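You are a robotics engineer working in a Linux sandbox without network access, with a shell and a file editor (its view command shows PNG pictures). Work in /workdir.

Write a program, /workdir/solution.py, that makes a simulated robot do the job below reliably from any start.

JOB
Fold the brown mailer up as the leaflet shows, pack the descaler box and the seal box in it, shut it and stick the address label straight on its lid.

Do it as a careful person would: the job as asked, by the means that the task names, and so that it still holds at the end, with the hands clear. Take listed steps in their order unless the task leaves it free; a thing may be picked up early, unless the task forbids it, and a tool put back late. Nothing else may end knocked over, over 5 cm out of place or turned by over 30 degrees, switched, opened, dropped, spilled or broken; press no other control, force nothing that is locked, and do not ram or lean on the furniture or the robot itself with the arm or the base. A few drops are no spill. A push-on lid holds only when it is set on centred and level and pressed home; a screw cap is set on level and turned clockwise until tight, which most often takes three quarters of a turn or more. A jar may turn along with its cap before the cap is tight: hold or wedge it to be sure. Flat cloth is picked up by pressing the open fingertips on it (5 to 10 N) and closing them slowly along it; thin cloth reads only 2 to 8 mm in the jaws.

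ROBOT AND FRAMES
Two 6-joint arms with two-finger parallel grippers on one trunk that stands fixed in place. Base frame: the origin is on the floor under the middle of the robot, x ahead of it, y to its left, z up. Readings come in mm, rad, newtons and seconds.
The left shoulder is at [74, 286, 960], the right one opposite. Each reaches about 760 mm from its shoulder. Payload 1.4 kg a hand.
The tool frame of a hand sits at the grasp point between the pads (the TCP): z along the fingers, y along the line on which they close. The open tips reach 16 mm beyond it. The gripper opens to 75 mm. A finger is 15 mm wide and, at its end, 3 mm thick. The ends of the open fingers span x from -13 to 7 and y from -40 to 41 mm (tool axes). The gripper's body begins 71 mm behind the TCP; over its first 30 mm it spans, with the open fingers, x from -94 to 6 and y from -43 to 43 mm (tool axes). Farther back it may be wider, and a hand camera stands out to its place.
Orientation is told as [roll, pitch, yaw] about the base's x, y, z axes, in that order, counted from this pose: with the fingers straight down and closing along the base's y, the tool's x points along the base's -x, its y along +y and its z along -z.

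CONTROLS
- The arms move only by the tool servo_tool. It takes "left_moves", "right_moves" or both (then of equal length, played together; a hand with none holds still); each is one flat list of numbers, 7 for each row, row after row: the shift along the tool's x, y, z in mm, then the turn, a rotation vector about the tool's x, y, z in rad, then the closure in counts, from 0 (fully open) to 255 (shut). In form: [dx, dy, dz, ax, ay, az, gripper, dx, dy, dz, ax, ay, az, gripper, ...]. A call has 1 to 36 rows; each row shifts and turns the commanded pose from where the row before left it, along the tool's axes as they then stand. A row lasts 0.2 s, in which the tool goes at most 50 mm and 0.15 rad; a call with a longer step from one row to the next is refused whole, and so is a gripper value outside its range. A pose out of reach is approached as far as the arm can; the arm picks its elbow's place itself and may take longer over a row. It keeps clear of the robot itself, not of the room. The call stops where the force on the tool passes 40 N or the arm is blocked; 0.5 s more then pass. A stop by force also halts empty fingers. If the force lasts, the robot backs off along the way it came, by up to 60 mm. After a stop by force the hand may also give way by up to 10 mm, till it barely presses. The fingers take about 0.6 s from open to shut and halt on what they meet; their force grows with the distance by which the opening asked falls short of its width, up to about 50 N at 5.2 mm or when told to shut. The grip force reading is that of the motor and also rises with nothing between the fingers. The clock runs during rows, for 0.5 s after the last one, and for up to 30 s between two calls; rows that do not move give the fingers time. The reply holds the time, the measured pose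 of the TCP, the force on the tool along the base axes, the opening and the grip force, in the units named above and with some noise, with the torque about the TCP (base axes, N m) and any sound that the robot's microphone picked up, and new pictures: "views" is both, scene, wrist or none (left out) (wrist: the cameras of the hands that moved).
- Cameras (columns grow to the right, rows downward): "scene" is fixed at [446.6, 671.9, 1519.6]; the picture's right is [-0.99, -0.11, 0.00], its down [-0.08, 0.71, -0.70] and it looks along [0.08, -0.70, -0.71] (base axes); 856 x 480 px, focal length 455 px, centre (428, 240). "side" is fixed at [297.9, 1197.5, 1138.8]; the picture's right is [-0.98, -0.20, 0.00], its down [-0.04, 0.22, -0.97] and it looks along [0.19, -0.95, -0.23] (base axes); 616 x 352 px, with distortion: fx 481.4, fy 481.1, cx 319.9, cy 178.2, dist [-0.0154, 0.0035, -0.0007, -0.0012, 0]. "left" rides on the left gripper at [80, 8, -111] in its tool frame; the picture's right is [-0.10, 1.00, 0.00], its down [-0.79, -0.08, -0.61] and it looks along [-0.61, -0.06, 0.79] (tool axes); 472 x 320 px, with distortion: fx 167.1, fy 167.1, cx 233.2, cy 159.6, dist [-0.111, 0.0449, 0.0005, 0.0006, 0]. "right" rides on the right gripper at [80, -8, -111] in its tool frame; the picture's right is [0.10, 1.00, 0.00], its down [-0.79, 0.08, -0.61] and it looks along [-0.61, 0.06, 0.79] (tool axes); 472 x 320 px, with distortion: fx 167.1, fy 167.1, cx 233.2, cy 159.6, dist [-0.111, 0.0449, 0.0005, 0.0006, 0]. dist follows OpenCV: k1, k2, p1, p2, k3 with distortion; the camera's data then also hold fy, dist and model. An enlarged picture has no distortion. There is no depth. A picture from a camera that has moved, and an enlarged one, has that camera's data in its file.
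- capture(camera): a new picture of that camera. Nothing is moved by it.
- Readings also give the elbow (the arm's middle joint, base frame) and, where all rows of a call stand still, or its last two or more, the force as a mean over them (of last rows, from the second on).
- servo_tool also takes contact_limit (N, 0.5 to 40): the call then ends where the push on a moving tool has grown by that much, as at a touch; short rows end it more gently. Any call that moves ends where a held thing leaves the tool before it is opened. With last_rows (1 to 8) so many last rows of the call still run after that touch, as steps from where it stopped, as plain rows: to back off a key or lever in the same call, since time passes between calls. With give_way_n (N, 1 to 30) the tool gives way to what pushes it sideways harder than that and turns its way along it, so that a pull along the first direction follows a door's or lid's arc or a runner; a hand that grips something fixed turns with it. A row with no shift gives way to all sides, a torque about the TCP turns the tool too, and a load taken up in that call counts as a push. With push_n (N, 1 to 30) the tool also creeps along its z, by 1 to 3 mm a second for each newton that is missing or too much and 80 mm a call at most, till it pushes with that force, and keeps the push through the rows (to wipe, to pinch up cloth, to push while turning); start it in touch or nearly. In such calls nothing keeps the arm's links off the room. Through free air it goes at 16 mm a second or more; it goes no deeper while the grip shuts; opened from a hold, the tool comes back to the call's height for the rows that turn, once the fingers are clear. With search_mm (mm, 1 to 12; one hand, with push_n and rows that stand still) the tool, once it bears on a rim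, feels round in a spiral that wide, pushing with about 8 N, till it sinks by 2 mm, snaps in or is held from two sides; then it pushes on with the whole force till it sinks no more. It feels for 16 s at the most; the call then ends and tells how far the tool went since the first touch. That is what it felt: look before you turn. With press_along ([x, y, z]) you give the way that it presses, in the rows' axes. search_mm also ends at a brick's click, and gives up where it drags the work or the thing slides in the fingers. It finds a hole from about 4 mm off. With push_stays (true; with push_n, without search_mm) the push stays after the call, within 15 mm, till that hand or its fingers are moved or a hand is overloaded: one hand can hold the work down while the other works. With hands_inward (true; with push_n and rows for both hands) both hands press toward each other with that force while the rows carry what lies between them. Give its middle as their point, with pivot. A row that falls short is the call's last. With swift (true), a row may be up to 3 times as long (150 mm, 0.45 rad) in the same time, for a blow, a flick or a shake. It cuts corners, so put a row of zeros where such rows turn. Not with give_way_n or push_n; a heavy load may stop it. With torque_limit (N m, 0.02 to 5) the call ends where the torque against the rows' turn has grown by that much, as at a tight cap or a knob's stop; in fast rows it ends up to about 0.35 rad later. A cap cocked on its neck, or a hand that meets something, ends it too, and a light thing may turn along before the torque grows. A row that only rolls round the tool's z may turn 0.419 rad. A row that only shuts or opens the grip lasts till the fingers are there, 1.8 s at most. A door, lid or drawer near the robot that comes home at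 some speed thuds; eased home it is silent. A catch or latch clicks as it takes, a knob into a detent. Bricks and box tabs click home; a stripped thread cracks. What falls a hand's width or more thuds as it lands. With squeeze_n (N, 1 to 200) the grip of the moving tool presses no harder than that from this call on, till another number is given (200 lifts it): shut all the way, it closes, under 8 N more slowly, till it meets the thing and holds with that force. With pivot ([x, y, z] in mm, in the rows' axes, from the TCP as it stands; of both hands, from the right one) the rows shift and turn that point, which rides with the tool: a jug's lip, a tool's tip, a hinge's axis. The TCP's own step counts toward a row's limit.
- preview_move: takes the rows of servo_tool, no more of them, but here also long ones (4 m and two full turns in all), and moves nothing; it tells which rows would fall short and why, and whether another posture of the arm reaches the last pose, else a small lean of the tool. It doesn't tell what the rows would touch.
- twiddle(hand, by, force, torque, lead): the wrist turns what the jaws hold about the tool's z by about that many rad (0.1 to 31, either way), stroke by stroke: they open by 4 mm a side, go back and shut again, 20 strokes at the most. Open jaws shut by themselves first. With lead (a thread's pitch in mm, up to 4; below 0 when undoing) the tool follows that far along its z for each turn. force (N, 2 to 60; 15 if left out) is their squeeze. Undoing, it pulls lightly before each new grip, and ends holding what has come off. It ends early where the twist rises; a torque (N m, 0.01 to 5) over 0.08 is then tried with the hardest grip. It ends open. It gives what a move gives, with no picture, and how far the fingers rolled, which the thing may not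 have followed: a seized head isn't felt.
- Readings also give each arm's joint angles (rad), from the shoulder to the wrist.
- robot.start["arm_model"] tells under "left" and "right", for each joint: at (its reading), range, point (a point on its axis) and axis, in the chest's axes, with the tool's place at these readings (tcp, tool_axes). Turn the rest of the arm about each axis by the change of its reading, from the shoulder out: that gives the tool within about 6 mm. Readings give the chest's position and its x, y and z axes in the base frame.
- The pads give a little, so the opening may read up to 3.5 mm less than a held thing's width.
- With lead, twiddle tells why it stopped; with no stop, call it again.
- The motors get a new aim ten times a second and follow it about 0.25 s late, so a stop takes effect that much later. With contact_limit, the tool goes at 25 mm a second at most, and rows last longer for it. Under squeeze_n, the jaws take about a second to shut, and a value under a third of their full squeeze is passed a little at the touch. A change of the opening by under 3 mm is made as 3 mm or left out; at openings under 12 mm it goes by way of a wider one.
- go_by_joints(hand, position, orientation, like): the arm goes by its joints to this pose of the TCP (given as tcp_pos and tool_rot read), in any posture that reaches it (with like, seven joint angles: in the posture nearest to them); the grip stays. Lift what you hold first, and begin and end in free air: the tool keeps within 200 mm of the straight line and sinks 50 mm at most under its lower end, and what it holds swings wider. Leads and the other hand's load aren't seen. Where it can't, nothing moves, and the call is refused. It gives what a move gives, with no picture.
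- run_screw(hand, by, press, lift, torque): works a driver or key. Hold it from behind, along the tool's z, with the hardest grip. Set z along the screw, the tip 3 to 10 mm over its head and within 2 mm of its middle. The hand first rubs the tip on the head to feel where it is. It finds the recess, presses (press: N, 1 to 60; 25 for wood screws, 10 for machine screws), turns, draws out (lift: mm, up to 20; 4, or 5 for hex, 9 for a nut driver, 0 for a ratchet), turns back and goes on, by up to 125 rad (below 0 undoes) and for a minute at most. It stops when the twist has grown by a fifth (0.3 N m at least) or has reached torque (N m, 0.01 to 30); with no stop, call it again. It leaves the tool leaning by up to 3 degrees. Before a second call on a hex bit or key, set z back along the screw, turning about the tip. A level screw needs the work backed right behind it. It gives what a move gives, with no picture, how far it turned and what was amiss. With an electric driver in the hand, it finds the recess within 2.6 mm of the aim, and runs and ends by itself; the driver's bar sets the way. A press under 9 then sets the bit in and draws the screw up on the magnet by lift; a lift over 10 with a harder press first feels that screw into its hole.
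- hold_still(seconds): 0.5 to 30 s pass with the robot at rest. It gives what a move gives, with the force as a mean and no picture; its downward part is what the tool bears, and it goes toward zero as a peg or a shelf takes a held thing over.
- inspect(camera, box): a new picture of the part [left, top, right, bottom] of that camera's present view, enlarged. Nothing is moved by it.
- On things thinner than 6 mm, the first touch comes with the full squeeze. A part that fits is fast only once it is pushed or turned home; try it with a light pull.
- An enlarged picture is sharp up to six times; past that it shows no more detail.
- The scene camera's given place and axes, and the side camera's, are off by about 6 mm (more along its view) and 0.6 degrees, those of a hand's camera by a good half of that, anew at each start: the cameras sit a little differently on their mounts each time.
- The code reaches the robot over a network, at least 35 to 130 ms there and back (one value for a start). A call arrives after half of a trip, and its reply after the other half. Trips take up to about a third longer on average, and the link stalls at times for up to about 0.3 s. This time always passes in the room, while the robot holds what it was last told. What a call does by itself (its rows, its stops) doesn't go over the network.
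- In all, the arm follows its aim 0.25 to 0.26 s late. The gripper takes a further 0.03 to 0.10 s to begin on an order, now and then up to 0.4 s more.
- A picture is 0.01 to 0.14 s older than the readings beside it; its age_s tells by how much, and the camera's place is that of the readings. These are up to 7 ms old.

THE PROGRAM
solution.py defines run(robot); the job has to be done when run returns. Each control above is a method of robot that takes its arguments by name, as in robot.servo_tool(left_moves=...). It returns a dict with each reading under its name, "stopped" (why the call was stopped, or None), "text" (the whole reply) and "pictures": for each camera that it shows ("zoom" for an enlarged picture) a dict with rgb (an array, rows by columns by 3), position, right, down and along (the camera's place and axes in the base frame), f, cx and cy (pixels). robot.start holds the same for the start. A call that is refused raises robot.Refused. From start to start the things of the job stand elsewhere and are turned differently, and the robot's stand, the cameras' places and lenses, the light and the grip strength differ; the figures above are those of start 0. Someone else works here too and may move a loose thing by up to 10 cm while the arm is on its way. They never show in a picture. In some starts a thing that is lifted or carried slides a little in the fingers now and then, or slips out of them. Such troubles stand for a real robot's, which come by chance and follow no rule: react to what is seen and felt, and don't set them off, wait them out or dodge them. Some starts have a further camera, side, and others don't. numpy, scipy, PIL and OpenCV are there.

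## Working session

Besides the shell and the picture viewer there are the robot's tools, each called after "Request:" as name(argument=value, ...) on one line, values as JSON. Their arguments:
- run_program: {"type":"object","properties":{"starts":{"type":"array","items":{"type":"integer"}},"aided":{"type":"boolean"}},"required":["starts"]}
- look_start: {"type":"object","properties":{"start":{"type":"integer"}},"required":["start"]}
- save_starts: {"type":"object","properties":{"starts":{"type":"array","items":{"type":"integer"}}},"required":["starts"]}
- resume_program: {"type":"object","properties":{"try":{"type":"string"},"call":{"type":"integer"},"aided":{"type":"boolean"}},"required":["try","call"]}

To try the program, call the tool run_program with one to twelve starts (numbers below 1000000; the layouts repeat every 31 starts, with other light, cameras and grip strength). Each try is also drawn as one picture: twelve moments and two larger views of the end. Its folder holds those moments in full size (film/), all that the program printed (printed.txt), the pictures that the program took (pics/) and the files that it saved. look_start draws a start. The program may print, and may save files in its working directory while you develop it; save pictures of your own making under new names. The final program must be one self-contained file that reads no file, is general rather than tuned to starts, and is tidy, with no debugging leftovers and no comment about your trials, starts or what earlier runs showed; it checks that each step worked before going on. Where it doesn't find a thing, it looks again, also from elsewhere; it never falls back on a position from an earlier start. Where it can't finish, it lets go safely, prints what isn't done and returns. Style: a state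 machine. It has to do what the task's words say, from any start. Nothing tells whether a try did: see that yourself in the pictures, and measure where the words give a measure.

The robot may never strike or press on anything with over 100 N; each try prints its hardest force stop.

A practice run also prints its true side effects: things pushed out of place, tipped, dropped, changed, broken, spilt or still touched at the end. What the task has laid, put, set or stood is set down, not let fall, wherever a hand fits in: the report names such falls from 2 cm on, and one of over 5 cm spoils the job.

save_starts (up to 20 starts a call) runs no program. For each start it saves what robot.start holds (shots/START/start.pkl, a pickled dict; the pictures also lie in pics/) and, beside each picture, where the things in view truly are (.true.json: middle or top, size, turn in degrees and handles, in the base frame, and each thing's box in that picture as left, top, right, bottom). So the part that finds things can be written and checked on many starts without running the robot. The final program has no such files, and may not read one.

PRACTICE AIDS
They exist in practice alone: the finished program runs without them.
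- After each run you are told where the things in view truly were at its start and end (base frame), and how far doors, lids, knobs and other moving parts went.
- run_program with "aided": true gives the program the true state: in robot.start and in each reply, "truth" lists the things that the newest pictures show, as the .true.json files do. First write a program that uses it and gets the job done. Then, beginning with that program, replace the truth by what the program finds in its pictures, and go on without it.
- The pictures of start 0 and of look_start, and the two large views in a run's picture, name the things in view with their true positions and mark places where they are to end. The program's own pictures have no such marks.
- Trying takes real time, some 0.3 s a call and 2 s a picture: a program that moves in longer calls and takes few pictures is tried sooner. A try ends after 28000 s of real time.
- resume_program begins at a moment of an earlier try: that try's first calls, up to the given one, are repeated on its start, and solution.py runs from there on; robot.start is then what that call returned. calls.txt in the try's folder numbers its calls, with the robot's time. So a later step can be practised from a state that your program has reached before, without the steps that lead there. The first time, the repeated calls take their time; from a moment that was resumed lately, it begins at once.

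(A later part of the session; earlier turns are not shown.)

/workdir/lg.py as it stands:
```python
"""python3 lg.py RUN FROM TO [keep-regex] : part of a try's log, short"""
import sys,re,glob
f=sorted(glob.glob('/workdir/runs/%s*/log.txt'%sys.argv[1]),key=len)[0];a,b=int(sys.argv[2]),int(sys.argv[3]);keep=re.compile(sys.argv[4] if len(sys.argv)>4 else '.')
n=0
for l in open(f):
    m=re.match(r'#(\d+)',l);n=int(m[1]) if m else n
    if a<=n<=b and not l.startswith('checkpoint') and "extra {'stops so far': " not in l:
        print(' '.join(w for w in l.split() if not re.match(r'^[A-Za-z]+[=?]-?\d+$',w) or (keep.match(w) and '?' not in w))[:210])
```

```bash
cd /workdir && cat src/dev.py driver.py res.sh mont.py; ls runs/115_start64/pics | sed -n 1,200p | tr '\n' ' '; grep -E 'swing|extra' runs/115_start64/log.txt | head -20 | cut -c1-200
```

```text
"""experiment helpers: a spying robot, checkpoints for resume, dry runs"""
import pickle,glob,os,sys,traceback,json
from job import *
np.set_printoptions(precision=1,suppress=True,linewidth=200)
SHORT={'front wall':'F','back wall':'B','right front ear':'rfe','left front ear':'lfe','right back ear':'rbe','left back ear':'lbe','right outer wall':'RO','left outer wall':'LO','right wall top':'RT','left wall top':'LT','right inner wall':'RI','left inner wall':'LI','lid':'LID','tuck flap':'TF','right lid wing':'rw','left lid wing':'lw'}
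KNOWN={'stopped','text','time_s','pictures','truth','chest position','chest axes'}
class Spy:
    def __init__(s,robot): s.robot=robot;s.start=dict(robot.start);s.start['pictures']={**pickle.load(open('/workdir/shots/12/start.pkl','rb'))['pictures'],**robot.start.get('pictures',{})};s.n=0;s.truth=robot.start.get('truth');s.Refused=robot.Refused;s.last=robot.start;s.log=[];s.known={}
    def __getattr__(s,name):
        def call(**k):
            r=getattr(s.robot,name)(**k);s.n+=1
            if r.get('truth'): s.truth=r['truth'];s.known.update(s.things())
            if 'left_tcp_pos' in r:
                s.last=r;extra={k:v for k,v in r.items() if k not in KNOWN and not k.startswith(('left_','right_')) and 'joints allow' not in k and k!='stops so far'}
                if extra: print('   #%d extra'%s.n,extra)
            s.log.append((s.n,name,s.angles(),r.get('time_s')))
            return r
        return call
    def things(s):
        t=s.truth;t=t['things'] if isinstance(t,dict) else t
        return {x['name']:x for x in t or []}
    def angles(s):
        now=s.things();th={**s.known,**now};m=th.get('brown mailer',{})
        return '%s y%d%s '%(','.join(str(int(v)) for v in m.get('centre',[])),m.get('yaw',0),' t%d'%m['tilt'] if m.get('tilt') else '')+' '.join('%s%s%d'%(SHORT.get(n[13:],n[13:]),'=' if n in now else '?',t['now']) for n,t in sorted(th.items()) if 'now' in t and abs(t['now'])>=1)
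class Stop(Exception): pass
class Dev(Job):
    dry=False
    def __init__(s,robot):
        s.spy=Spy(robot);Job.__init__(s,s.spy);s.spy.wrenches=[];take=s.hands.take
        def spying(reply):
            s.spy.wrenches+=[(s.spy.n-1,h,a.aim.copy(),a.joints.copy(),a.wrench) for h,a in s.hands.arms.items() if hasattr(a,'wrench')];return take(reply)
        s.hands.take=spying
    def show(s,tag,*sides):
        o='#%d %s'%(s.spy.n,tag);f=lambda v:','.join('%.0f'%x for x in v)
        for h in sides:
            a=s.hands[h];M=s.mailer.place.axes if s.mailer else np.eye(3);o+=' |%s e%s F%s'%(h[0],f(-a.miss()[:3]@M),f(a.push()@M))+' o%.0f'%np.linalg.norm(arm_points(h,a.aim)[0]-arm_points(h,a.joints)[0])+(' g%.1f'%a.gap if abs(a.gap-a.goal.gap)>1.5 else '')
        print(o,'|',s.spy.angles())
    def tell(s,tag=''):
        m=s.mailer;print('   seen',tag,m.place.origin[:2],'%.1f'%m.place.yaw,' '.join('%s=%.0f'%(''.join(w[0] for w in n.split()) if ' ' in n else n,a) for n,a in m.angles.items() if abs(a)>=1))
    def look(s,*a,**k):
        s.drift=k.get('drift',a[1] if len(a)>1 else 8.0)
        if not s.dry: Job.look(s,*a,**k)
    def note_look(s,views,mailer,share,sure):
        m=mailer;print('#%d   seen q%.2f'%(s.spy.n,share),m.place.origin[:2],'%.1f'%m.place.yaw,' '.join('%s=%.0f'%(''.join(w[0] for w in n.split()) if ' ' in n else n,m.angles[n]) for n in sure),'|',s.spy.angles());s.overlay(views,'v',mailer)
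        pickle.dump(([(dict(vars(v.camera),image=np.uint8(v.camera.image)),v.hidden) for v in views],s.mailer,dict(sure),s.drift,mailer,share,s.spy.angles(),getattr(s,'reached','')),open('look_%04d.pkl'%s.spy.n,'wb'))
    def note_trouble(s):
        msg='#%d TROUBLE %s %s'%(s.spy.n,sys.exc_info()[1],[l.strip().split(', line ')[-1] for l in traceback.format_exc().split('\n') if 'File' in l][1:-1]);print(msg);s.troubles_seen=getattr(s,'troubles_seen',[])+['#%d %s: %s'%(s.spy.n,getattr(s,'reached',''),str(sys.exc_info()[1])[:90])]
        s.show('trouble','left','right')
        if s.mailer: s.snap()
        if len(s.troubles_seen)>=getattr(s,'most',99): raise Stop()
    def note(s,text,thing=None,view=None):
        if not text: return
        if thing is not None:
            t={**s.spy.known,**s.spy.things()}.get(thing.name);text+=' %s %.1f'%(thing.place.origin,thing.place.yaw)
            if t: text+=' true %s %s'%(t['centre'],t['yaw'])
        print('#%d %s'%(s.spy.n,text))
        if view is not None and not s.dry: s.overlay([view],'t',thing)
    def checkpoint(s,name):
        if s.dry: return
        st={k:v for k,v in vars(s).items() if k not in('spy','hands','eyes')}
        pickle.dump((s.spy.n,st,s.hands.arms,{k:v for k,v in vars(s.eyes).items() if k not in('hands','robot')}),open('cp_%s.pkl'%name,'wb'));print('checkpoint',name,'call',s.spy.n)
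    def mark(s,name):
        s.marks=getattr(s,'marks',Counter());s.marks[name]+=1;s.show('MARK '+name+' t%.0f'%s.spy.last.get('time_s',0));s.reached=name;s.checkpoint(name+(str(s.marks[name]) if s.marks[name]>1 else ''))
        if name==getattr(s,'until',None): raise Stop()
    def restore(s,run,name):
        s.spy.n,st,s.hands.arms,ey=pickle.load(open(sorted(glob.glob('/workdir/runs/%s*/cp_%s.pkl'%(run,name)),key=len)[0],'rb'));st.pop('dry',0);[st.pop(k,0) for k in('touching','most','until','troubles_seen')];vars(s).update(st);vars(s.eyes).update(ey)
        if s.dry: return s.spy.robot.set(s.hands.arms)
        for h,a in s.hands.arms.items():
            a.read(s.spy.start)
            if np.linalg.norm(a.push()+a.wrench[:3])>7: g=a.goal;print('DESYNC',h,a.push(),a.wrench[:3]);a.resync();a.holding or s.hands.move(**{h:g})
    def snap(s,cam='scene',centre=None,half=220):
        if s.dry: return
        if cam in SIGN: return s.eyes.picture(cam)
        c=s.eyes.scene if cam=='scene' else s.cams.get(cam) or Camera(pickle.load(open('/workdir/shots/0/start.pkl','rb'))['pictures']['side'])
        P=s.mailer.place(0,0,50) if centre is None else centre;x,y=c.project(P);h=half/((P-c.position)@c.axes[:,2])*c.focal[0];H,W=c.image.shape[:2]
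        s.spy.inspect(camera=cam,box=[int(max(0,x-h*1.3)),int(max(0,y-h)),int(min(W,x+h*1.3)),int(min(H,y+h))])
    def overlay(s,views,name,thing=None):
        for i,v in enumerate(views):
            im=np.ascontiguousarray(np.uint8(v.camera.image[...,::-1]));k=2 if im.shape[1]<500 else 1;im=cv2.resize(im,None,fx=k,fy=k)
            for p in v.camera.project((thing or s.mailer).edges()[0][::2]): cv2.circle(im,tuple(int(x) for x in np.clip((p+.5)*k,-9,5000)),0,(0,0,255),-1)
            cv2.imwrite('ov_%04d_%s%d.png'%(s.spy.n,name,i),im)
def experiment(f,quiet=False):
    def run(robot):
        d=Dev(robot);d.dry=getattr(robot,'dry',False) is True
        d.cams={k:Camera(v) for k,v in robot.start.get('pictures',{}).items() if k in('scene','side')}
        out=sys.stdout
        if quiet and not d.dry: sys.stdout=open('log.txt','w')
        try: f(d)
        except Stop: pass
        except Trouble as e:
            msg='TROUBLE %s %s'%(e,[l.strip().split(', line ')[-1] for l in traceback.format_exc().split('\n') if 'File' in l][1:-1]);print(msg)
            if sys.stdout is not out: print(msg,file=out)
            d.show('trouble','left','right');d.snap()
        finally:
            sys.stdout.flush();sys.stdout=out
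            if quiet: print('reached',getattr(d,'reached',None),*getattr(d,'troubles_seen',[]),sep='\n')
            if not d.dry: pickle.dump(d.spy.log,open('log.pkl','wb'));pickle.dump(d.spy.wrenches,open('wrench.pkl','wb'))
    return run
def quietly(f): return experiment(f,True)
import sys; sys.path.insert(0,'/workdir/src')
from dev import *
@quietly
def run(d):
    d.touching=tuple(PANELS);d.most=3;d.until=None
    d.work(d.fetching)
#!/bin/bash
# res.sh RUN checkpoint [until] : writes a resuming solution.py, prints the call
st=$(echo $2 | sed 's/[0-9]*$//')
cat > /workdir/solution.py <<EOT
import sys; sys.path.insert(0,'/workdir/src')
from dev import *
@quietly
def run(d):
    d.restore('$1','$2');d.most=3;d.until='$3'
    d.work(d.$st)
EOT
grep "checkpoint $2 call" /workdir/runs/$1/log.txt
import sys,glob,cv2,numpy as np,os
# usage: mont.py [run|-] cols scale pattern... ; makes pics/m.png
def last(): return sorted(glob.glob('/workdir/runs/*'))[-1]
run=last() if sys.argv[1]=='-' else sorted(glob.glob('/workdir/runs/%s*'%sys.argv[1]),key=len)[0]
cols=int(sys.argv[2]);sc=float(sys.argv[3]);fs=[]
for p in sys.argv[4:]: fs+=sorted(glob.glob(os.path.join(run,p)))
ims=[]
for f in fs:
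    im=cv2.imread(f);im=cv2.resize(im,None,fx=sc,fy=sc,interpolation=cv2.INTER_AREA);cv2.putText(im,os.path.basename(f)[:-4],(3,14),0,.5,(0,255,255),1);ims.append(im)
H=max(i.shape[0] for i in ims);W=max(i.shape[1] for i in ims)
o=np.zeros((H*((len(ims)+cols-1)//cols),W*cols,3),np.uint8)
for k,im in enumerate(ims): o[k//cols*H:k//cols*H+im.shape[0],k%cols*W:k%cols*W+im.shape[1]]=im
cv2.imwrite('/workdir/pics/m.png',o);print(run,len(ims),o.shape)
000_left.json 000_left.png 000_right.json 000_right.png 000_scene.json 000_scene.png 000_side.json 000_side.png 004_scene.json 004_scene.png 005_zoom.json 005_zoom.png 009_left.json 009_left.png 013_left.json 013_left.png 016_left.json 016_left.png 020_left.json 020_left.png 024_left.json 024_left.png 027_left.json 027_left.png 031_left.json 031_left.png 035_left.json 035_left.png 038_left.json 038_left.png 042_left.json 042_left.png 046_left.json 046_left.png 052_right.json 052_right.png 056_right.json 056_right.png 060_right.json 060_right.png 063_right.json 063_right.png 067_right.json 067_right.png 071_right.json 071_right.png 074_right.json 074_right.png 078_right.json 078_right.png 081_right.json 081_right.png 085_right.json 085_right.png 088_right.json 088_right.png 091_zoom.json 091_zoom.png 1004_zoom.json 1004_zoom.png 1007_right.json 1007_right.png 1016_zoom.json 1016_zoom.png 1018_zoom.json 1018_zoom.png 1020_zoom.json 1020_zoom.png 1023_zoom.json 1023_zoom.png 1024_zoom.json 1024_zoom.png 1025_right.json 1025_right.png 1032_left.json 1032_left.png 1034_zoom.json 1034_zoom.png 1038_zoom.json 1038_zoom.png 1045_zoom.json 1045_zoom.png 1048_zoom.json 1048_zoom.png 1055_left.json 1055_left.png 1094_left.json 1094_left.png 1096_zoom.json 1096_zoom.png 114_zoom.json 114_zoom.png 115_left.json 115_left.png 116_right.json 116_right.png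 139_zoom.json 139_zoom.png 140_left.json 140_left.png 141_right.json 141_right.png 156_zoom.json 156_zoom.png 157_left.json 157_left.png 174_zoom.json 174_zoom.png 175_left.json 175_left.png 176_right.json 176_right.png 212_zoom.json 212_zoom.png 213_left.json 213_left.png 231_zoom.json 231_zoom.png 232_left.json 232_left.png 233_right.json 233_right.png 249_zoom.json 249_zoom.png 250_left.json 250_left.png 251_right.json 251_right.png 287_zoom.json 287_zoom.png 288_left.json 288_left.png 289_right.json 289_right.png 295_zoom.json 295_zoom.png 305_zoom.json 305_zoom.png 308_left.json 308_left.png 309_zoom.json 309_zoom.png 310_left.json 310_left.png 311_zoom.json 311_zoom.png 312_left.json 312_left.png 332_zoom.json 332_zoom.png 333_left.json 333_left.png 334_right.json 334_right.png 345_zoom.json 345_zoom.png 346_left.json 346_left.png 347_right.json 347_right.png 348_zoom.json 348_zoom.png 358_zoom.json 358_zoom.png 361_left.json 361_left.png 362_zoom.json 362_zoom.png 363_left.json 363_left.png 365_zoom.json 365_zoom.png 366_left.json 366_left.png 385_zoom.json 385_zoom.png 386_left.json 386_left.png 387_right.json 387_right.png 406_zoom.json 406_zoom.png 407_left.json 407_left.png 408_right.json 408_right.png 425_zoom.json 425_zoom.png 426_left.json 426_left.png 427_right.json 427_right.png 442_zoom.json 442_zoom.png 443_left.json 443_left.png 478_zoom.json 478_zoom.png 479_left.json 479_left.png    #201 extra {'the left forearm leant on something, up to 10 N': ''}
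   #202 extra {'the left forearm leant on something, up to 11 N': ''}
   #203 extra {'the left forearm leant on something, up to 10 N': ''}
   #204 extra {'the left forearm leant on something, up to 11 N': ''}
   #205 extra {'the left forearm leant on something, up to 14 N': '', 'stopped in row 3 (left hand)': 'the force on the tool passed its limit at 40 N (the readings are from after the stop); the comman
   #208 extra {'the left forearm leant on something, up to 4 N': ''}
   #209 extra {'the left forearm leant on something, up to 13 N': ''}
   #210 extra {'the left forearm leant on something, up to 12 N': ''}
   #211 extra {'the left forearm leant on something, up to 7 N': ''}
   #212 extra {'the left forearm leant on something, up to 7 N': ''}
   #213 extra {'the left forearm leant on something, up to 7 N': ''}
   #217 extra {'the left forearm leant on something, up to 7 N': ''}
   #218 extra {'the left forearm leant on something, up to 6 N': ''}
   #219 extra {'the left forearm leant on something, up to 6 N': ''}
   #220 extra {'the left forearm leant on something, up to 7 N': ''}
   #221 extra {'the left forearm leant on something, up to 6 N': ''}
   #222 extra {'the left forearm leant on something, up to 6 N': '', 'stopped in row 2 (right hand)': 'the arm was blocked; the commanded pose is now the measured one'}
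   #223 extra {'the left forearm leant on something, up to 5 N': ''}
   #225 extra {'the left forearm leant on something, up to 7 N': ''}
   #226 extra {'the left forearm leant on something, up to 5 N': ''}
```

```bash
cd /workdir && for r in runs/115_start* runs/112_start* runs/110_start*; do echo == $r; grep -E ' (lifted|under|pinned) ' $r/log.txt | cut -c1-170; grep -E 'leant' $r/log.txt | sed -E "s/^#([0-9]+) extra \{'([^']*)'.*/\1 \2/" | awk '{printf "%s(%s,%s) ", $1, $3 $4, $(NF-1)} END {print ""}' | cut -c1-600; done
```

```text
== runs/115_start64
#187 lifted |l e-2,-0,-1 F1,0,0 o5 g2.4 | 396,303,766 y8 t10 B=97 lbe=-45 LO=4 LID=2 rbe=-45 TF=1
#193 under |r e7,-5,1 F0,3,-3 o13 | 396,304,766 y8 t10 B=97 lbe?-45 LO=4 LID=2 rbe?-45 TF=1
#209 pinned |l e20,-10,0 F-1,1,-17 o46 |r e5,-3,1 F-0,2,-2 o11 | 398,340,741 y4 B=81 lbe?-45 lfe=1 LID=33 rbe=-35 TF?1
#283 lifted |l e-2,-0,-0 F1,-0,-0 o7 g2.4 | 399,303,770 y-1 t10 B=97 lbe=-36 lfe?1 LO=3 LID=3 rbe=-36 TF=1
#287 under |r e8,-2,0 F-0,2,-2 o8 | 399,303,770 y-1 t10 B=97 lbe?-36 lfe=1 LO=3 LID=3 rbe?-36 TF=1
#299 pinned |l e15,-5,1 F-1,0,-18 o45 |r e6,-1,0 F-0,1,-2 o7 | 411,328,741 y-1 B=73 lbe?-36 lfe=1 LID=39 rbe=-17 TF?1
#306 TROUBLE the front wall was not lifted []
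#331 lifted |l e-1,-0,-2 F1,0,0 o7 g2.4 | 396,302,768 y10 t10 B=84 lbe=-30 lfe?1 LO=4 LID=4 rbe=-30
#337 under |r e1,-1,0 F-0,2,-2 o9 | 396,303,768 y10 t10 B=84 lbe?-30 lfe=1 LO=4 LID=4 rbe?-30
#348 pinned |l e-3,-1,-0 F0,0,-19 o40 |r e1,-0,1 F-0,1,-2 o8 | 402,307,741 y10 B=85 F=6 lbe=-30 lfe=1 LID=4 rbe=-30
#982 pinned |r e0,-0,-0 F1,0,0 o4 |l e-5,-3,-1 F-0,-0,-4 o17 | 358,189,741 y-84 B=91 F=89 lbe?89 lfe?89 LI?96 lw=91 LO?89 LT?82 LID=91 rbe=89 rfe=89 RI=93 rw=91 RO=89 RT=
#201({'theleft,N':) #202({'theleft,N':) #203({'theleft,N':) #204({'theleft,N':) #205({'theleft,measured) #208({'theleft,N':) #209({'theleft,N':) #210({'theleft,N':) #211({'theleft,N':) #212({'theleft,N':) #213({'theleft,N':) #217({'theleft,N':) #218({'theleft,N':) #219({'theleft,N':) #220({'theleft,N':) #221({'theleft,N':) #222({'theleft,measured) #223({'theleft,N':) #225({'theleft,N':) #226({'theleft,N':) #227({'theleft,measured) #230({'theleft,N':) #231({'theleft,N':) #232({'theleft,measured) #235({'theleft,N':) #295({'theleft,N':) #296({'theleft,N':) #297({'theleft,N':) #298({'theleft,N':) 
== runs/115_start72
#217 lifted |l e-2,0,-2 F0,0,1 o5 g2.6 | 353,300,746 y12 t2 B=93 lbe=-44 rbe=-44 TF=1
#221 under |r e2,-2,-0 F0,1,-1 o7 | 349,319,748 y12 t3 B=98 lbe?-44 rbe?-44 TF=-3
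#237 pinned |l e37,-15,19 F-1,1,-24 o62 |r e2,-2,-0 F0,1,-1 o8 | 384,328,744 y12 t1 B=97 lbe?-44 rbe=-44 rfe=1 RO=1
#281 lifted |l e-0,-0,2 F1,-0,0 o6 g2.2 | 381,297,773 y5 t11 B=94 F=11 lbe=-44 LO=2 LID=1 rbe=-42 rfe=1
#285 under |r e4,-6,-0 F-0,2,-2 o7 | 381,297,773 y5 t11 B=94 F=11 lbe?-44 LO=2 LID=1 rbe?-42 rfe=1
#296 pinned |l e-2,1,2 F-0,0,-20 o41 |r e3,-4,-0 F-0,1,-1 o6 | 386,297,741 y5 B=92 F=16 lbe=-44 LID=1 rbe=-42 rfe=1
#928 pinned |r e1,1,0 F-0,0,-0 o4 |l e1,-1,2 F2,0,-7 o20 | 347,203,741 y-84 B=91 F=89 lbe?89 lfe?89 LI?98 lw=93 LO?89 LT?80 LID=91 rbe=89 rfe=89 RI=100 rw=91 RO=89 RT=79 
#229({'theleft,measured) #233({'theleft,N':) #234({'theleft,N':) #235({'theleft,N':) #236({'theleft,N':) #237({'theleft,N':) #238({'theleft,N':) #239({'theleft,N':) #240({'theleft,N':) #241({'theleft,N':) #242({'theleft,N':) #243({'theleft,N':) #244({'theleft,N':) #245({'theleft,N':) #246({'theleft,N':) #247({'theleft,N':) #248({'theleft,N':) #249({'theleft,N':) #250({'theleft,N':) #251({'theleft,N':) #252({'theleft,N':) #253({'theleft,N':) #254({'theleft,N':) #255({'theleft,N':) #256({'theleft,N':) #257({'theleft,N':) #261({'theleft,N':) #262({'theleft,N':) #263({'theleft,N':) #264({'theleft,
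== runs/115_start80
#183 lifted |l e0,1,0 F1,0,0 o7 g2.4 | 402,316,767 y12 t10 B=95 lbe=-45 LO=4 LT=1 rbe=-45 TF=3
#187 under |r e5,-7,-1 F-0,2,-2 o10 | 402,317,767 y12 t10 B=95 lbe?-45 lfe=1 LO=4 LT=1 rbe?-45 TF=2
#198 pinned |l e-1,1,1 F0,0,-19 o41 |r e5,-6,-0 F-0,1,-2 o10 | 408,321,741 y12 B=93 F=5 lbe=-45 lfe=1 LT?1 rbe=-45 TF?1
#876 pinned |r e1,2,1 F-0,-0,-0 o3 |l e-0,-0,0 F-0,1,-7 o23 | 346,205,741 y-84 B=90 F=89 lbe?89 lfe?89 LI?96 lw=90 LO?89 LT?82 LID=91 rbe=89 rfe=89 RI=93 rw=90 RO=89 RT=8

== runs/115_start81
#189 lifted |l e-1,1,-1 F1,0,-0 o5 g2.2 | 391,313,767 y10 t10 B=97 lbe=-45 LID=-1 rbe=-45 TF=1
#193 under |r e3,-1,1 F-0,1,-1 o7 | 391,313,767 y10 t10 B=97 lbe?-45 lfe=1 LID=-1 rbe?-45 TF=1
#204 pinned |l e-3,0,1 F-0,0,-20 o40 |r e3,-0,1 F-0,1,-1 o6 | 393,314,741 y10 B=95 F=8 lbe=-45 lfe=1 rbe=-45 TF?1
#821 pinned |r e0,1,-1 F0,-0,-0 o4 |l e1,-1,1 F-1,1,-10 o18 | 366,199,741 y-85 B=91 F=89 lbe?89 lfe?89 LI?98 lw=90 LO?89 LT?81 LID=91 rbe=89 rfe=89 RI=96 rw=90 RO=89 RT=8

== runs/115_start84
#196 lifted |l e-2,-0,-2 F-0,-0,1 o6 g2.6 | 400,305,767 y11 t10 B=96 lbe=-45 LO=1 rbe=-45 TF=1
#201 under |r e4,-5,1 F-0,2,-2 o11 | 399,305,767 y11 t10 B=96 lbe?-45 lfe=1 LO=1 rbe?-45 TF=1
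#213 pinned |l e26,-17,11 F-1,1,-22 o58 |r e4,-4,1 F-0,1,-2 o10 | 401,307,746 y10 t3 B=86 lbe?-45 lfe=1 LID=20 rbe=-45 RO=1 TF?1
#220 TROUBLE the front wall was not lifted []
#243 lifted |l e2,-1,-0 F0,-0,1 o3 g2.6 | 391,306,765 y7 t9 B=83 lbe=-35 lfe?1 rbe=-35
#247 under |r e7,-4,1 F-0,1,-2 o10 | 391,306,765 y7 t9 B=84 lbe?-35 lfe=1 rbe?-35
#258 pinned |l e-1,-0,-0 F0,0,-19 o38 |r e6,-3,1 F-0,1,-1 o10 | 394,307,741 y7 B=88 F=11 lbe=-35 lfe=1 rbe=-36
#903 pinned |l e0,-0,0 F1,-1,1 o3 |r e1,3,2 F-2,0,-8 o54 | 361,197,741 y-86 B=91 F=89 lbe?89 lfe?89 LI?98 lw=98 LO?89 LT?81 LID=91 rbe=89 rfe=89 RI=96 rw=93 RO=89 RT=82 T
#209({'theleft,N':) #210({'theleft,N':) #211({'theleft,N':) #212({'theleft,N':) #213({'theleft,N':) #214({'theleft,N':) 
== runs/115_start85
#214 lifted |l e1,1,0 F1,0,0 o4 g2.5 | 379,311,767 y7 t10 B=95 lbe=-44 LID=-3 rbe=-44
#218 under |r e5,-2,1 F-0,2,-2 o8 | 379,311,766 y7 t10 B=95 lbe?-44 lfe=2 LID=-3 rbe?-44
#229 pinned |l e-1,0,1 F-0,0,-20 o40 |r e4,-0,1 F-0,1,-1 o7 | 382,313,741 y7 B=96 F=8 lbe=-44 lfe=1 LID=-3 rbe=-44
#837 pinned |r e-1,-0,1 F-0,0,0 o1 |l e-0,-1,-1 F-0,0,-6 o22 | 370,198,741 y-85 B=91 F=89 lbe?89 lfe?89 LI?95 lw=92 LO?89 LT?83 LID=91 rbe=89 rfe=89 RI=98 rw=91 RO=89 RT=

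== runs/112_start70
#191 lifted |l e-2,1,-0 F1,0,-0 o3 g2.4 | 385,286,760 y7 t7 B=87 lbe=-35 LID=-6 rbe=-35
#197 under |r e2,-1,1 F-0,2,-2 o11 | 384,293,760 y7 t6 B=90 lbe?-35 lfe=1 LID=-6 rbe?-35 TF=-2
#208 pinned |l e-1,-1,-1 F0,0,-19 o38 |r e2,0,2 F-0,1,-2 o11 | 395,296,741 y7 B=90 F=11 lbe=-35 lfe=1 LID=-6 rbe=-35
#804 pinned |l e0,1,0 F0,-1,1 o3 |r e-3,6,7 F1,-1,-7 o70 | 374,203,741 y-85 B=90 F=89 lbe?89 lfe?89 LI?98 lw=90 LO?89 LT?81 LID=81 rbe=89 rfe=89 RI=94 rw=92 RO=89 RT=85 T

== runs/112_start71
#210 lifted |l e1,0,1 F2,-0,-1 o5 g2.4 | 410,287,767 y13 t10 B=88 lbe=-34 LID=-6 rbe=-34
#215 under |r e-1,-1,0 F0,2,-1 o8 | 409,289,767 y13 t10 B=89 lbe?-34 lfe=1 LID=-6 rbe?-34
#226 pinned |l e-1,2,-1 F0,0,-19 o41 |r e-1,0,1 F0,2,-1 o7 | 412,290,741 y12 B=89 F=14 lbe=-34 lfe=1 LID=-6 rbe=-34
#836 pinned |r e-1,1,4 F-0,-0,1 o4 |l e2,-1,1 F1,0,-7 o23 | 371,199,741 y-87 B=91 F=89 lbe?89 lfe?89 LI?98 lw=90 LO?89 LT=81 LID=91 rbe=89 rfe?89 RI=96 rw=90 RO=89 RT=82 

== runs/112_start72
#273 lifted |l e-0,0,-2 F1,1,0 o4 g2.6 | 393,279,766 y6 t9 B=92 lbe=-42 LO=3 rbe=-42 TF=-69
#280 under |r e3,-5,11 F0,5,-8 o43 | 382,298,760 y10 t8 B=90 F=3 lbe?-42 lfe=4 LO=2 LT=1 rbe?-42 TF=-75
#294 pinned |l e1,2,2 F0,0,-18 o37 |r e5,-4,3 F-0,3,-5 o37 | 391,299,741 y7 B=94 lbe=-42 lfe=1 LT?1 rbe=-42 TF?-75
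#312 TROUBLE the front wall was not lifted []

== runs/112_start76
#210 lifted |l e-2,-0,0 F1,-0,-0 o6 g2.5 | 376,286,759 y8 t6 B=94 lbe=-44 LO=1 LID=-7 rbe=-44 TF=1
#214 under |r e3,-0,1 F-0,1,-2 o8 | 376,290,759 y8 t6 B=95 lbe?-44 lfe=1 LO=1 LID=-7 rbe?-44
#225 pinned |l e-3,0,1 F0,0,-19 o39 |r e2,1,1 F-0,1,-2 o7 | 389,295,741 y7 B=96 F=11 lbe=-44 lfe=1 LID=-7 rbe=-44
#839 pinned |r e0,1,1 F0,-0,1 o7 |l e-2,-0,2 F1,-0,-8 o18 | 357,194,741 y-85 B=91 F=89 lbe?89 lfe?89 LI?98 lw=91 LO?89 LT?81 LID=91 rbe=89 rfe=89 RI=99 rw=91 RO=89 RT=79 

== runs/112_start79
#245 lifted |l e-1,1,-0 F1,-0,1 o4 g2.3 | 402,286,768 y9 t10 B=95 lbe=-44 LO=4 LT=1 LID=-6 rbe=-44 TF=1
#249 under |r e3,-1,1 F-0,1,-1 o8 | 401,287,767 y9 t10 B=95 lbe?-44 lfe=1 LO=4 LT=1 LID=-6 rbe?-44 TF=1
#260 pinned |l e-1,-1,-0 F0,0,-19 o41 |r e2,1,1 F-0,0,-1 o8 | 405,287,741 y8 B=96 F=14 lbe=-44 lfe=1 LT?1 LID=-5 rbe=-44 TF?1
#847 pinned |r e1,1,-1 F-0,0,0 o4 |l e-1,-1,1 F1,0,-7 o22 | 357,199,741 y-88 B=91 F=89 lbe?89 lfe?89 LI?97 lw=89 LO?89 LT=81 LID=91 rbe=89 rfe=89 RI=100 rw=91 RO?89 RT=78

== runs/112_start80
#181 lifted |l e-1,-1,-1 F1,1,-0 o6 g2.4 | 407,267,765 y10 t10 B=88 lbe=-45 LO=5 LT=1 rbe=-45 TF=-15
#187 under |r e4,3,12 F0,4,-5 o31 | 393,305,759 y13 t8 B=94 F=2 lbe?-45 lfe=6 LO=5 LT=1 rbe?-45 TF=-24
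#201 pinned |l e2,1,2 F0,0,-17 o38 |r e0,4,2 F-0,1,-3 o22 | 407,300,741 y9 B=94 lbe=-44 lfe=1 LT?1 rbe=-45 TF?-24
#209 TROUBLE the front wall was not lifted []

== runs/110_start62
#214 lifted |l e-2,0,-1 F1,0,-0 o4 g2.4 | 399,291,766 y8 t10 B=96 lbe=-44 LO=1 LID=-6 rbe=-44 TF=1
#219 under |r e2,-2,1 F-0,2,-2 o11 | 399,291,766 y8 t10 B=96 lbe?-44 lfe=1 LO=1 LID=-6 rbe?-44 TF=1
#230 pinned |l e-2,1,0 F-0,0,-20 o41 |r e2,-1,1 F-0,2,-2 o10 | 401,292,741 y7 B=96 F=14 lbe=-44 lfe=1 LID=-5 rbe=-44 TF?1
#817 pinned |r e-1,0,1 F0,-0,0 o3 |l e-2,-0,-1 F-0,1,-9 o18 | 359,201,741 y-85 B=91 F=89 lbe?89 lfe?89 LI?95 lw=89 LO?89 LT?83 LID=91 rbe=89 rfe=89 RI=94 rw=91 RO=89 RT=8

== runs/110_start63
#184 lifted |l e-0,0,-0 F1,0,1 o9 g2.3 | 409,288,768 y7 t10 B=89 lbe=-33 LO=1 LID=-4 rbe=-33 TF=1
#188 under |r e1,3,1 F-0,1,-1 o6 | 410,288,768 y7 t10 B=89 lbe?-33 lfe=1 LO=1 LID=-4 rbe?-33 TF=1
#199 pinned |l e-0,-2,-2 F-0,0,-18 o43 |r e0,3,1 F-1,0,-1 o5 | 417,293,741 y6 B=89 F=13 lbe=-33 lfe=1 LID=-4 rbe=-33 TF?1
#772 pinned |l e-2,1,-1 F0,1,-0 o2 |r e-1,-0,2 F-1,0,-7 o54 | 371,195,741 y-86 B=91 F=89 lbe?89 lfe?89 LI?98 lw?92 LO?89 LT=81 LID=91 rbe=89 rfe=89 RI=94 rw=89 RO=89 RT=8

== runs/110_start65
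#170 lifted |l e-1,-1,1 F0,0,1 o8 g2.6 | 402,290,768 y8 t10 B=89 lbe=-35 LO=3 LID=-4 rbe=-35 TF=2
#175 under |r e-1,2,1 F-0,2,-2 o9 | 402,290,768 y8 t10 B=89 lbe?-35 LO=3 LID=-4 rbe?-35 TF=2
#186 pinned |l e-1,-2,-2 F0,0,-19 o42 |r e-2,3,1 F-0,2,-1 o9 | 407,297,741 y8 B=90 F=13 lbe=-35 LID=-3 rbe=-35 TF?1
#213 TROUBLE the front wall was not lifted []
#239 pinned |l e2,2,-1 F-0,-0,-15 o36 |r e2,-0,-2 F-0,0,2 o3 | 404,318,741 y10 B=80 F=42 lbe=-30 LID=-7 rbe=-30
#877 pinned |l e-0,1,-0 F0,-0,-0 o2 |r e-5,-0,7 F1,1,-9 o67 | 383,203,741 y-86 B=91 F=89 lbe?89 lfe?89 LI=94 lw=91 LO?89 LT=85 LID=91 rbe?89 rfe=89 RI=94 rw=91 RO?89 RT=8

== runs/110_start67
#214 lifted |l e-3,-0,-1 F2,-0,-1 o5 g2.4 | 403,281,765 y10 t9 B=90 lbe=-35 LO=1 LID=-3 rbe=-35
#218 under |r e5,-1,1 F-0,2,-2 o11 | 403,281,765 y10 t9 B=90 lbe?-35 lfe=1 LO=1 LID=-3 rbe?-35
#229 pinned |l e-2,-2,-0 F0,1,-19 o41 |r e4,0,2 F-0,2,-2 o11 | 409,284,741 y9 B=90 F=15 lbe=-35 lfe=1 LID=-3 rbe=-35
#949 pinned |l e-0,1,0 F-0,0,0 o2 |r e-3,4,6 F-1,1,-9 o50 | 374,198,741 y-86 B=91 F=89 lbe?89 lfe?89 LI=92 lw=90 LO?89 LT=86 LID=91 rbe?89 rfe=89 RI=96 rw=90 RO?89 RT=83 

== runs/110_start68
#219 lifted |l e-1,2,-0 F1,-0,-1 o3 g2.4 | 400,290,766 y9 t10 B=96 lbe=-45 LO=1 LID=-7 rbe=-45 TF=1
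#223 under |r e3,-0,1 F-0,2,-2 o10 | 400,290,766 y9 t10 B=96 lbe?-45 lfe=1 LO=1 LID=-7 rbe?-45 TF=1
#234 pinned |l e-1,0,0 F0,0,-20 o43 |r e2,1,1 F-0,1,-1 o9 | 401,290,741 y8 B=96 F=15 lbe=-45 lfe=1 LID=-7 rbe=-45 TF?1
#820 pinned |r e0,-0,0 F-0,0,0 o4 |l e-2,1,1 F0,0,-6 o18 | 353,202,741 y-88 B=91 F=89 lbe?89 lfe?89 LI?92 lw=91 LO?89 LT=87 LID=91 rbe=89 rfe=89 RI=100 rw=90 RO?89 RT=79 

== runs/110_start70
Trouble in raising back: the lid was not lifted off the table
#191 TROUBLE the lid was not lifted off the table ['87, in raising_back']
#256 lifted |l e-2,1,-1 F1,0,0 o6 g2.4 | 405,288,766 y8 t9 B=91 lbe=-38 LO=1 LID=-6 rbe=-38
#260 under |r e-1,1,1 F-0,2,-2 o8 | 405,289,766 y8 t9 B=90 lbe?-38 lfe=1 LO=1 LID=-6 rbe?-38
#272 pinned |l e-1,-1,-0 F0,1,-21 o43 |r e-1,2,1 F0,1,-1 o8 | 410,294,741 y8 B=91 F=13 lbe=-38 lfe=1 LID=-5 rbe=-38
```

```bash
cd /workdir && python3 lg.py 115_start72 140 300 '.' | grep -v "leant on something, up to [0-9]* N': ''}" | cut -c1-230; grep -h proud runs/115_*/log.txt | cut -c1-60;  grep -h 'spare' runs/115_*/log.txt
```

```text
#145 turned |l e-6,-4,2 F0,-1,-4 o16 |r e-2,1,1 F-0,2,-7 o75 | 336,267,741 y9
#150 seen q0.80 [347.5 262.3] 8.1 | 336,267,742 y9
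#150 MARK placing t267 | 336,267,742 y9
#162 seen q0.86 [395.4 239.6] 9.9 | 385,246,742 y11
#162 MARK placing t289 | 385,246,742 y11
#162 MARK raising_back t289 | 385,246,742 y11
#173 on edge |l e0,1,1 F-0,-4,-3 o29 | 385,247,741 y11
#174 scooped |l e-0,-6,-4 F0,-3,-2 o16 | 385,247,741 y11 B=8 LID=46 TF=5
#178 seen q0.86 [395.6 241.4] 9.9 flap=-0 lid=13 back=-0 | 385,247,741 y11 LID=12
#183 push 20 |l e3,3,-2 F-1,-3,3 o26 | 385,246,741 y11 B=19 LID=37 TF=1
#184 push 45 |l e3,1,1 F-1,-5,2 o24 | 385,246,741 y11 B=44 LID=29 TF=1
#185 push 75 |l e-0,0,-5 F-1,-5,2 o22 | 385,246,741 y11 B=72 LID=29
#186 push 100 |l e-4,2,-2 F-0,-6,-0 o19 | 385,246,741 y11 B=98 LID=13
#187 push 120 |l e-1,-2,-3 F-1,-5,-1 o14 | 385,246,741 y11 B=123 LID=-21
#188 push 135 |l e-1,3,-4 F-1,-7,-4 o15 | 385,246,741 y11 B=134 LID=-35 TF=-2
#191 unpinned |l e1,1,-6 F0,-1,-6 o20 | 385,246,741 y11 B=138 lbe=-5 LID=-3 rbe=-5 TF=-1
#193 press 0.55 [-0. 22. 33.] |l e-1,-1,-1 F0,-3,-15 o28 | 385,245,741 y11 B=142 lbe=-12 LID=-3 rbe=-12 TF=-1
#194 press 0.8 [-1. 20. 31.] |l e-1,-2,-2 F0,-5,-23 o40 | 385,245,741 y11 B=146 lbe=-20 LID=-3 rbe=-20 TF=-1
#195 press 0.95 [-1. 19. 29.] |l e0,-1,-2 F0,-5,-24 o41 | 385,245,741 y11 B=149 lbe=-28 LID=-3 rbe=-28 TF=-1
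#196 press 1 [-1. 18. 28.] |l e0,-1,-1 F0,-6,-24 o42 | 385,245,741 y11 B=150 lbe=-34 LID=-3 rbe=-34 TF=-1
#197 press 1 [-1. 17. 26.] |l e-0,-1,-2 F0,-5,-24 o41 | 385,245,741 y11 B=153 lbe=-44 LID=-3 rbe=-44 TF=-1
#198 press 1 [-1. 15. 23.] |l e0,-2,-4 F0,-5,-23 o40 | 385,245,741 y11 B=158 lbe=-60 LID=-3 rbe=-60 TF=-1
#199 press 1 [-1. 14. 20.] |l e0,-1,-3 F0,-5,-24 o40 | 385,245,741 y11 B=162 lbe=-75 LID=-2 rbe=-75 TF=-1
#200 press 1 [-1. 14. 19.] |l e-0,-0,-0 F0,-6,-25 o43 | 385,245,741 y11 B=162 lbe=-78 LID=-2 rbe=-78 TF=-1
#201 press 1 [-1. 14. 19.] |l e-0,-0,0 F0,-6,-26 o43 | 385,245,741 y11 B=162 lbe=-78 LID=-2 rbe=-78 TF=-1
#202 press 1 [-1. 14. 19.] |l e0,0,-0 F0,-6,-26 o43 | 385,245,741 y11 B=162 lbe=-78 LID=-2 rbe=-78 TF=-1
#203 press 1 [-1. 14. 19.] |l e-0,-0,0 F0,-6,-26 o43 | 385,245,741 y11 B=162 lbe=-78 LID=-2 rbe=-78 TF=-1
#204 press 1 [-1. 14. 19.] |l e-0,-0,-0 F0,-6,-25 o43 | 385,245,741 y11 B=162 lbe=-78 LID=-2 rbe=-78 TF=-1
#205 press 1 [-1. 13. 19.] |l e-0,-0,0 F0,-6,-26 o43 | 385,245,741 y11 B=162 lbe=-78 LID=-2 rbe=-78 TF=-1
#206 press 1 [-1. 13. 19.] |l e-0,0,-0 F0,-6,-26 o43 | 385,245,741 y11 B=162 lbe=-78 LID=-2 rbe=-78 TF=-1
#207 press 1 [-1. 13. 19.] |l e-0,-0,-0 F0,-6,-26 o43 | 385,245,741 y11 B=162 lbe=-78 LID=-2 rbe=-78 TF=-1
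#208 press 1 [-1. 13. 19.] |l e-0,0,0 F0,-6,-26 o43 | 385,245,741 y11 B=162 lbe=-78 LID=-2 rbe=-78 TF=-1
#212 seen q0.79 [397. 223.3] 9.7 back=101 lid=-2 flap=-3 | 387,228,741 y11 B=100 lbe=-45 LID=-1 rbe=-45 TF=-1
#212 MARK raising_back t373 | 387,228,741 y11 B=100 lbe=-45 LID=-1 rbe=-45 TF=-1
#212 MARK raising_front t373 | 387,228,741 y11 B=100 lbe=-45 LID=-1 rbe=-45 TF=-1
#217 lifted |l e-2,0,-2 F0,0,1 o5 g2.6 | 353,300,746 y12 t2 B=93 lbe=-44 rbe=-44 TF=1
#221 under |r e2,-2,-0 F0,1,-1 o7 | 349,319,748 y12 t3 B=98 TF=-3
#227 seen q0.70 [396.1 322.4] 10.9 front=3 back=99 lid=1 | 384,328,741 y12 B=100 rfe=1
#229 extra {'the left forearm leant on something, up to 14 N': '', 'stopped in row 9 (left hand)': 'the arm was blocked (forearm on something outside); the commanded pose is now the measured one'}
#237 pinned |l e37,-15,19 F-1,1,-24 o62 |r e2,-2,-0 F0,1,-1 o8 | 384,328,744 y12 t1 B=97 rbe=-44 rfe=1 RO=1
#238 lift 28 20 3.1 |r e7,2,7 F0,1,1 o13 | 386,338,750 y11 t8 B=90 F=3 LID=22 rbe=-42 rfe=1 RO=2
#239 lift 35 38 3.3 |r e4,-2,-2 F-1,0,3 o33 | 385,340,750 y10 t8 B=90 F=9 LID=23 rbe=-43 rfe=1 RO=2
#240 lift 38 45 3.7 |r e-0,-3,-5 F-1,0,4 o38 | 383,342,750 y8 t8 B=90 F=10 LID=23 rbe=-44 rfe=1 RO=2
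#241 lift 39 48 4.3 |r e-3,-3,-8 F-1,-0,4 o39 | 382,344,750 y7 t8 B=90 F=10 LID=23 rbe=-45 rfe=1 RO=2
#242 lift 40 51 4.8 |r e-4,-4,-6 F-1,0,4 o41 | 382,344,750 y7 t8 B=90 F=11 LID=23 rbe=-45 rfe=1 RO=2
#243 lift 40 54 5.5 |r e-5,-5,-6 F-0,1,3 o40 | 381,345,750 y7 t8 B=90 F=10 LID=23 rbe=-45 rfe=1 RO=2
#244 lift 42 57 6.0 |r e-5,-4,-5 F1,1,3 o41 | 381,347,750 y6 t8 B=90 F=12 LID=23 rbe=-46 rfe=1 RO=2
#245 lift 43 60 6.6 |r e-5,-5,-6 F1,1,3 o39 | 380,348,750 y5 t7 B=90 F=13 LID=23 rbe=-46 rfe=1 RO=2
#246 lift 46 63 7.0 |r e-4,-3,-5 F0,0,3 o37 | 380,348,750 y5 t7 B=90 F=15 LID=23 rbe=-46 rfe=1 RO=2
#247 lift 60 66 6.5 |r e-5,3,3 F1,1,2 o29 | 380,349,750 y5 t7 B=90 F=27 LID=23 rbe=-47 rfe=1 RO=2
#248 lift 69 70 6.4 |r e-7,2,-4 F0,2,3 o37 | 379,351,750 y4 t7 B=90 F=28 LID=23 rbe=-48 rfe=1 RO=2
#249 lift 68 79 7.2 |r e-4,-6,-10 F1,4,2 o34 | 378,352,750 y4 t7 B=90 F=26 LID=23 rbe=-48 rfe=1 RO=2
#250 lift 70 82 7.7 |r e-3,-3,-8 F1,3,3 o38 | 378,352,750 y3 t7 B=90 F=28 LID=23 rbe=-48 rfe=1 RO=2
#251 lift 71 85 8.0 |r e-3,-5,-8 F0,3,3 o41 | 378,352,750 y3 t7 B=90 F=28 LID=23 rbe=-48 rfe=1 RO=2
#252 lift 71 88 8.0 |r e-2,-5,-7 F0,2,3 o40 | 378,353,750 y3 t7 B=90 F=29 LID=23 rbe=-48 rfe=1 RO=2
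#253 lift 71 91 8.0 |r e1,-6,-6 F-0,1,3 o40 | 378,353,750 y3 t7 B=90 F=30 LID=23 rbe=-48 rfe=1 RO=2
#254 lift 70 94 8.0 |r e2,-8,-5 F-0,1,3 o41 | 378,353,750 y3 t7 B=90 F=29 LID=24 rbe=-48 rfe=1 RO=2
#255 lift 86 97 7.3 |r e10,5,29 F-1,-1,1 o8 | 377,354,742 y2 t1 B=83 F=12 LID=24 rbe=-49 rfe=1 RO=1 TF=1
#256 lift 102 100 6.6 |r e-7,10,13 F-0,0,-1 o4 | 377,371,741 y5 B=85 F=12 LID=29 rbe=-42 rfe=1 TF=2
#260 seen q0.23 [402.4 323.3] 2.4 front=46 | 377,371,741 y5 B=84 F=12 LID=29 rbe=-42 rfe=1
#263 again |r e-1,-0,1 F0,0,-0 o4 | 377,371,741 y5 B=84 F=12 LID=30 rbe=-42 rfe=1
#264 push 70 |r e1,4,2 F0,0,0 o8 | 377,371,741 y5 B=84 F=12 LID=30 rbe=-42 rfe=1
#265 push 90 |r e-5,8,4 F0,-0,0 o8 | 377,371,741 y5 B=84 F=12 LID=30 rbe=-42 rfe=1
#266 push 110 |r e-8,5,3 F0,0,-1 o6 | 377,371,741 y5 B=84 F=12 LID=30 rbe=-42 rfe=1
#267 push 128 |r e-10,-13,-23 F0,1,-1 o4 | 377,371,741 y5 B=84 F=12 LID=30 rbe=-42 rfe=1
#268 push 138 |r e-8,-15,-28 F0,1,-2 o7 | 377,371,741 y5 B=84 F=11 LID=30 rbe=-42 rfe=1
#274 seen q0.68 [390.1 366.5] 4.4 front=16 back=95 lid=5 | 377,372,741 y5 B=95 F=11 LID=4 rbe=-42 rfe=1 TF=1
#274 MARK raising_front t475 | 377,372,741 y5 B=95 F=11 LID=4 rbe=-42 rfe=1 TF=1
#281 lifted |l e-0,-0,2 F1,-0,0 o6 g2.2 | 381,297,773 y5 t11 B=94 F=11 lbe=-44 LO=2 LID=1 rbe=-42 rfe=1
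#285 under |r e4,-6,-0 F-0,2,-2 o7 | 381,297,773 y5 t11 B=94 F=11 LO=2 LID=1 rfe=1
#291 seen q0.69 [398.2 290.8] 4.1 front=18 back=91 lid=6 | 386,296,743 y5 t1 B=94 F=12 lbe=-44 LID=1 rfe=1
#296 pinned |l e-2,1,2 F-0,0,-20 o41 |r e3,-4,-0 F-0,1,-1 o6 | 386,297,741 y5 B=92 F=16 lbe=-44 LID=1 rbe=-42 rfe=1
#297 lift 24 20 3.5 |r e1,4,2 F0,-0,3 o26 | 386,297,741 y5 B=92 F=26 lbe=-44 LID=1 rbe=-42 rfe=1
#298 lift 28 34 3.8 |r e4,-3,-4 F-1,0,4 o38 | 386,297,741 y5 B=92 F=32 lbe=-44 LID=1 rbe=-42 rfe=1
#299 lift 32 38 4.2 |r e3,-4,-4 F-1,0,4 o37 | 386,297,741 y5 B=92 F=35 lbe=-44 LID=1 rbe=-42 rfe=1
#300 lift 36 42 4.5 |r e3,-4,-3 F-1,1,4 o38 | 386,297,741 y5 B=92 F=40 lbe=-44 LID=1 rbe=-42 rfe=1
#940 proud -2.6 |l e-2,2,-3 F-0,-0,-8 o12 | 359,189,741 y-84
#887 proud -2.3 |l e-1,1,-2 F-0,-0,-10 o14 | 347,203,741 y-8
#830 proud -2.4 |l e-1,-2,-2 F0,-0,-10 o13 | 346,205,741 y-8
#770 proud -2.5 |l e-1,-1,-3 F-0,-0,-8 o12 | 366,199,741 y-8
#862 proud -3.4 |l e0,0,-3 F0,-0,-10 o14 | 361,197,741 y-86 
#788 proud -1.8 |l e1,0,-2 F-0,0,-9 o14 | 370,198,741 y-85 B
#648 swing right spare -1 12
#881 swing right spare -1 12
```

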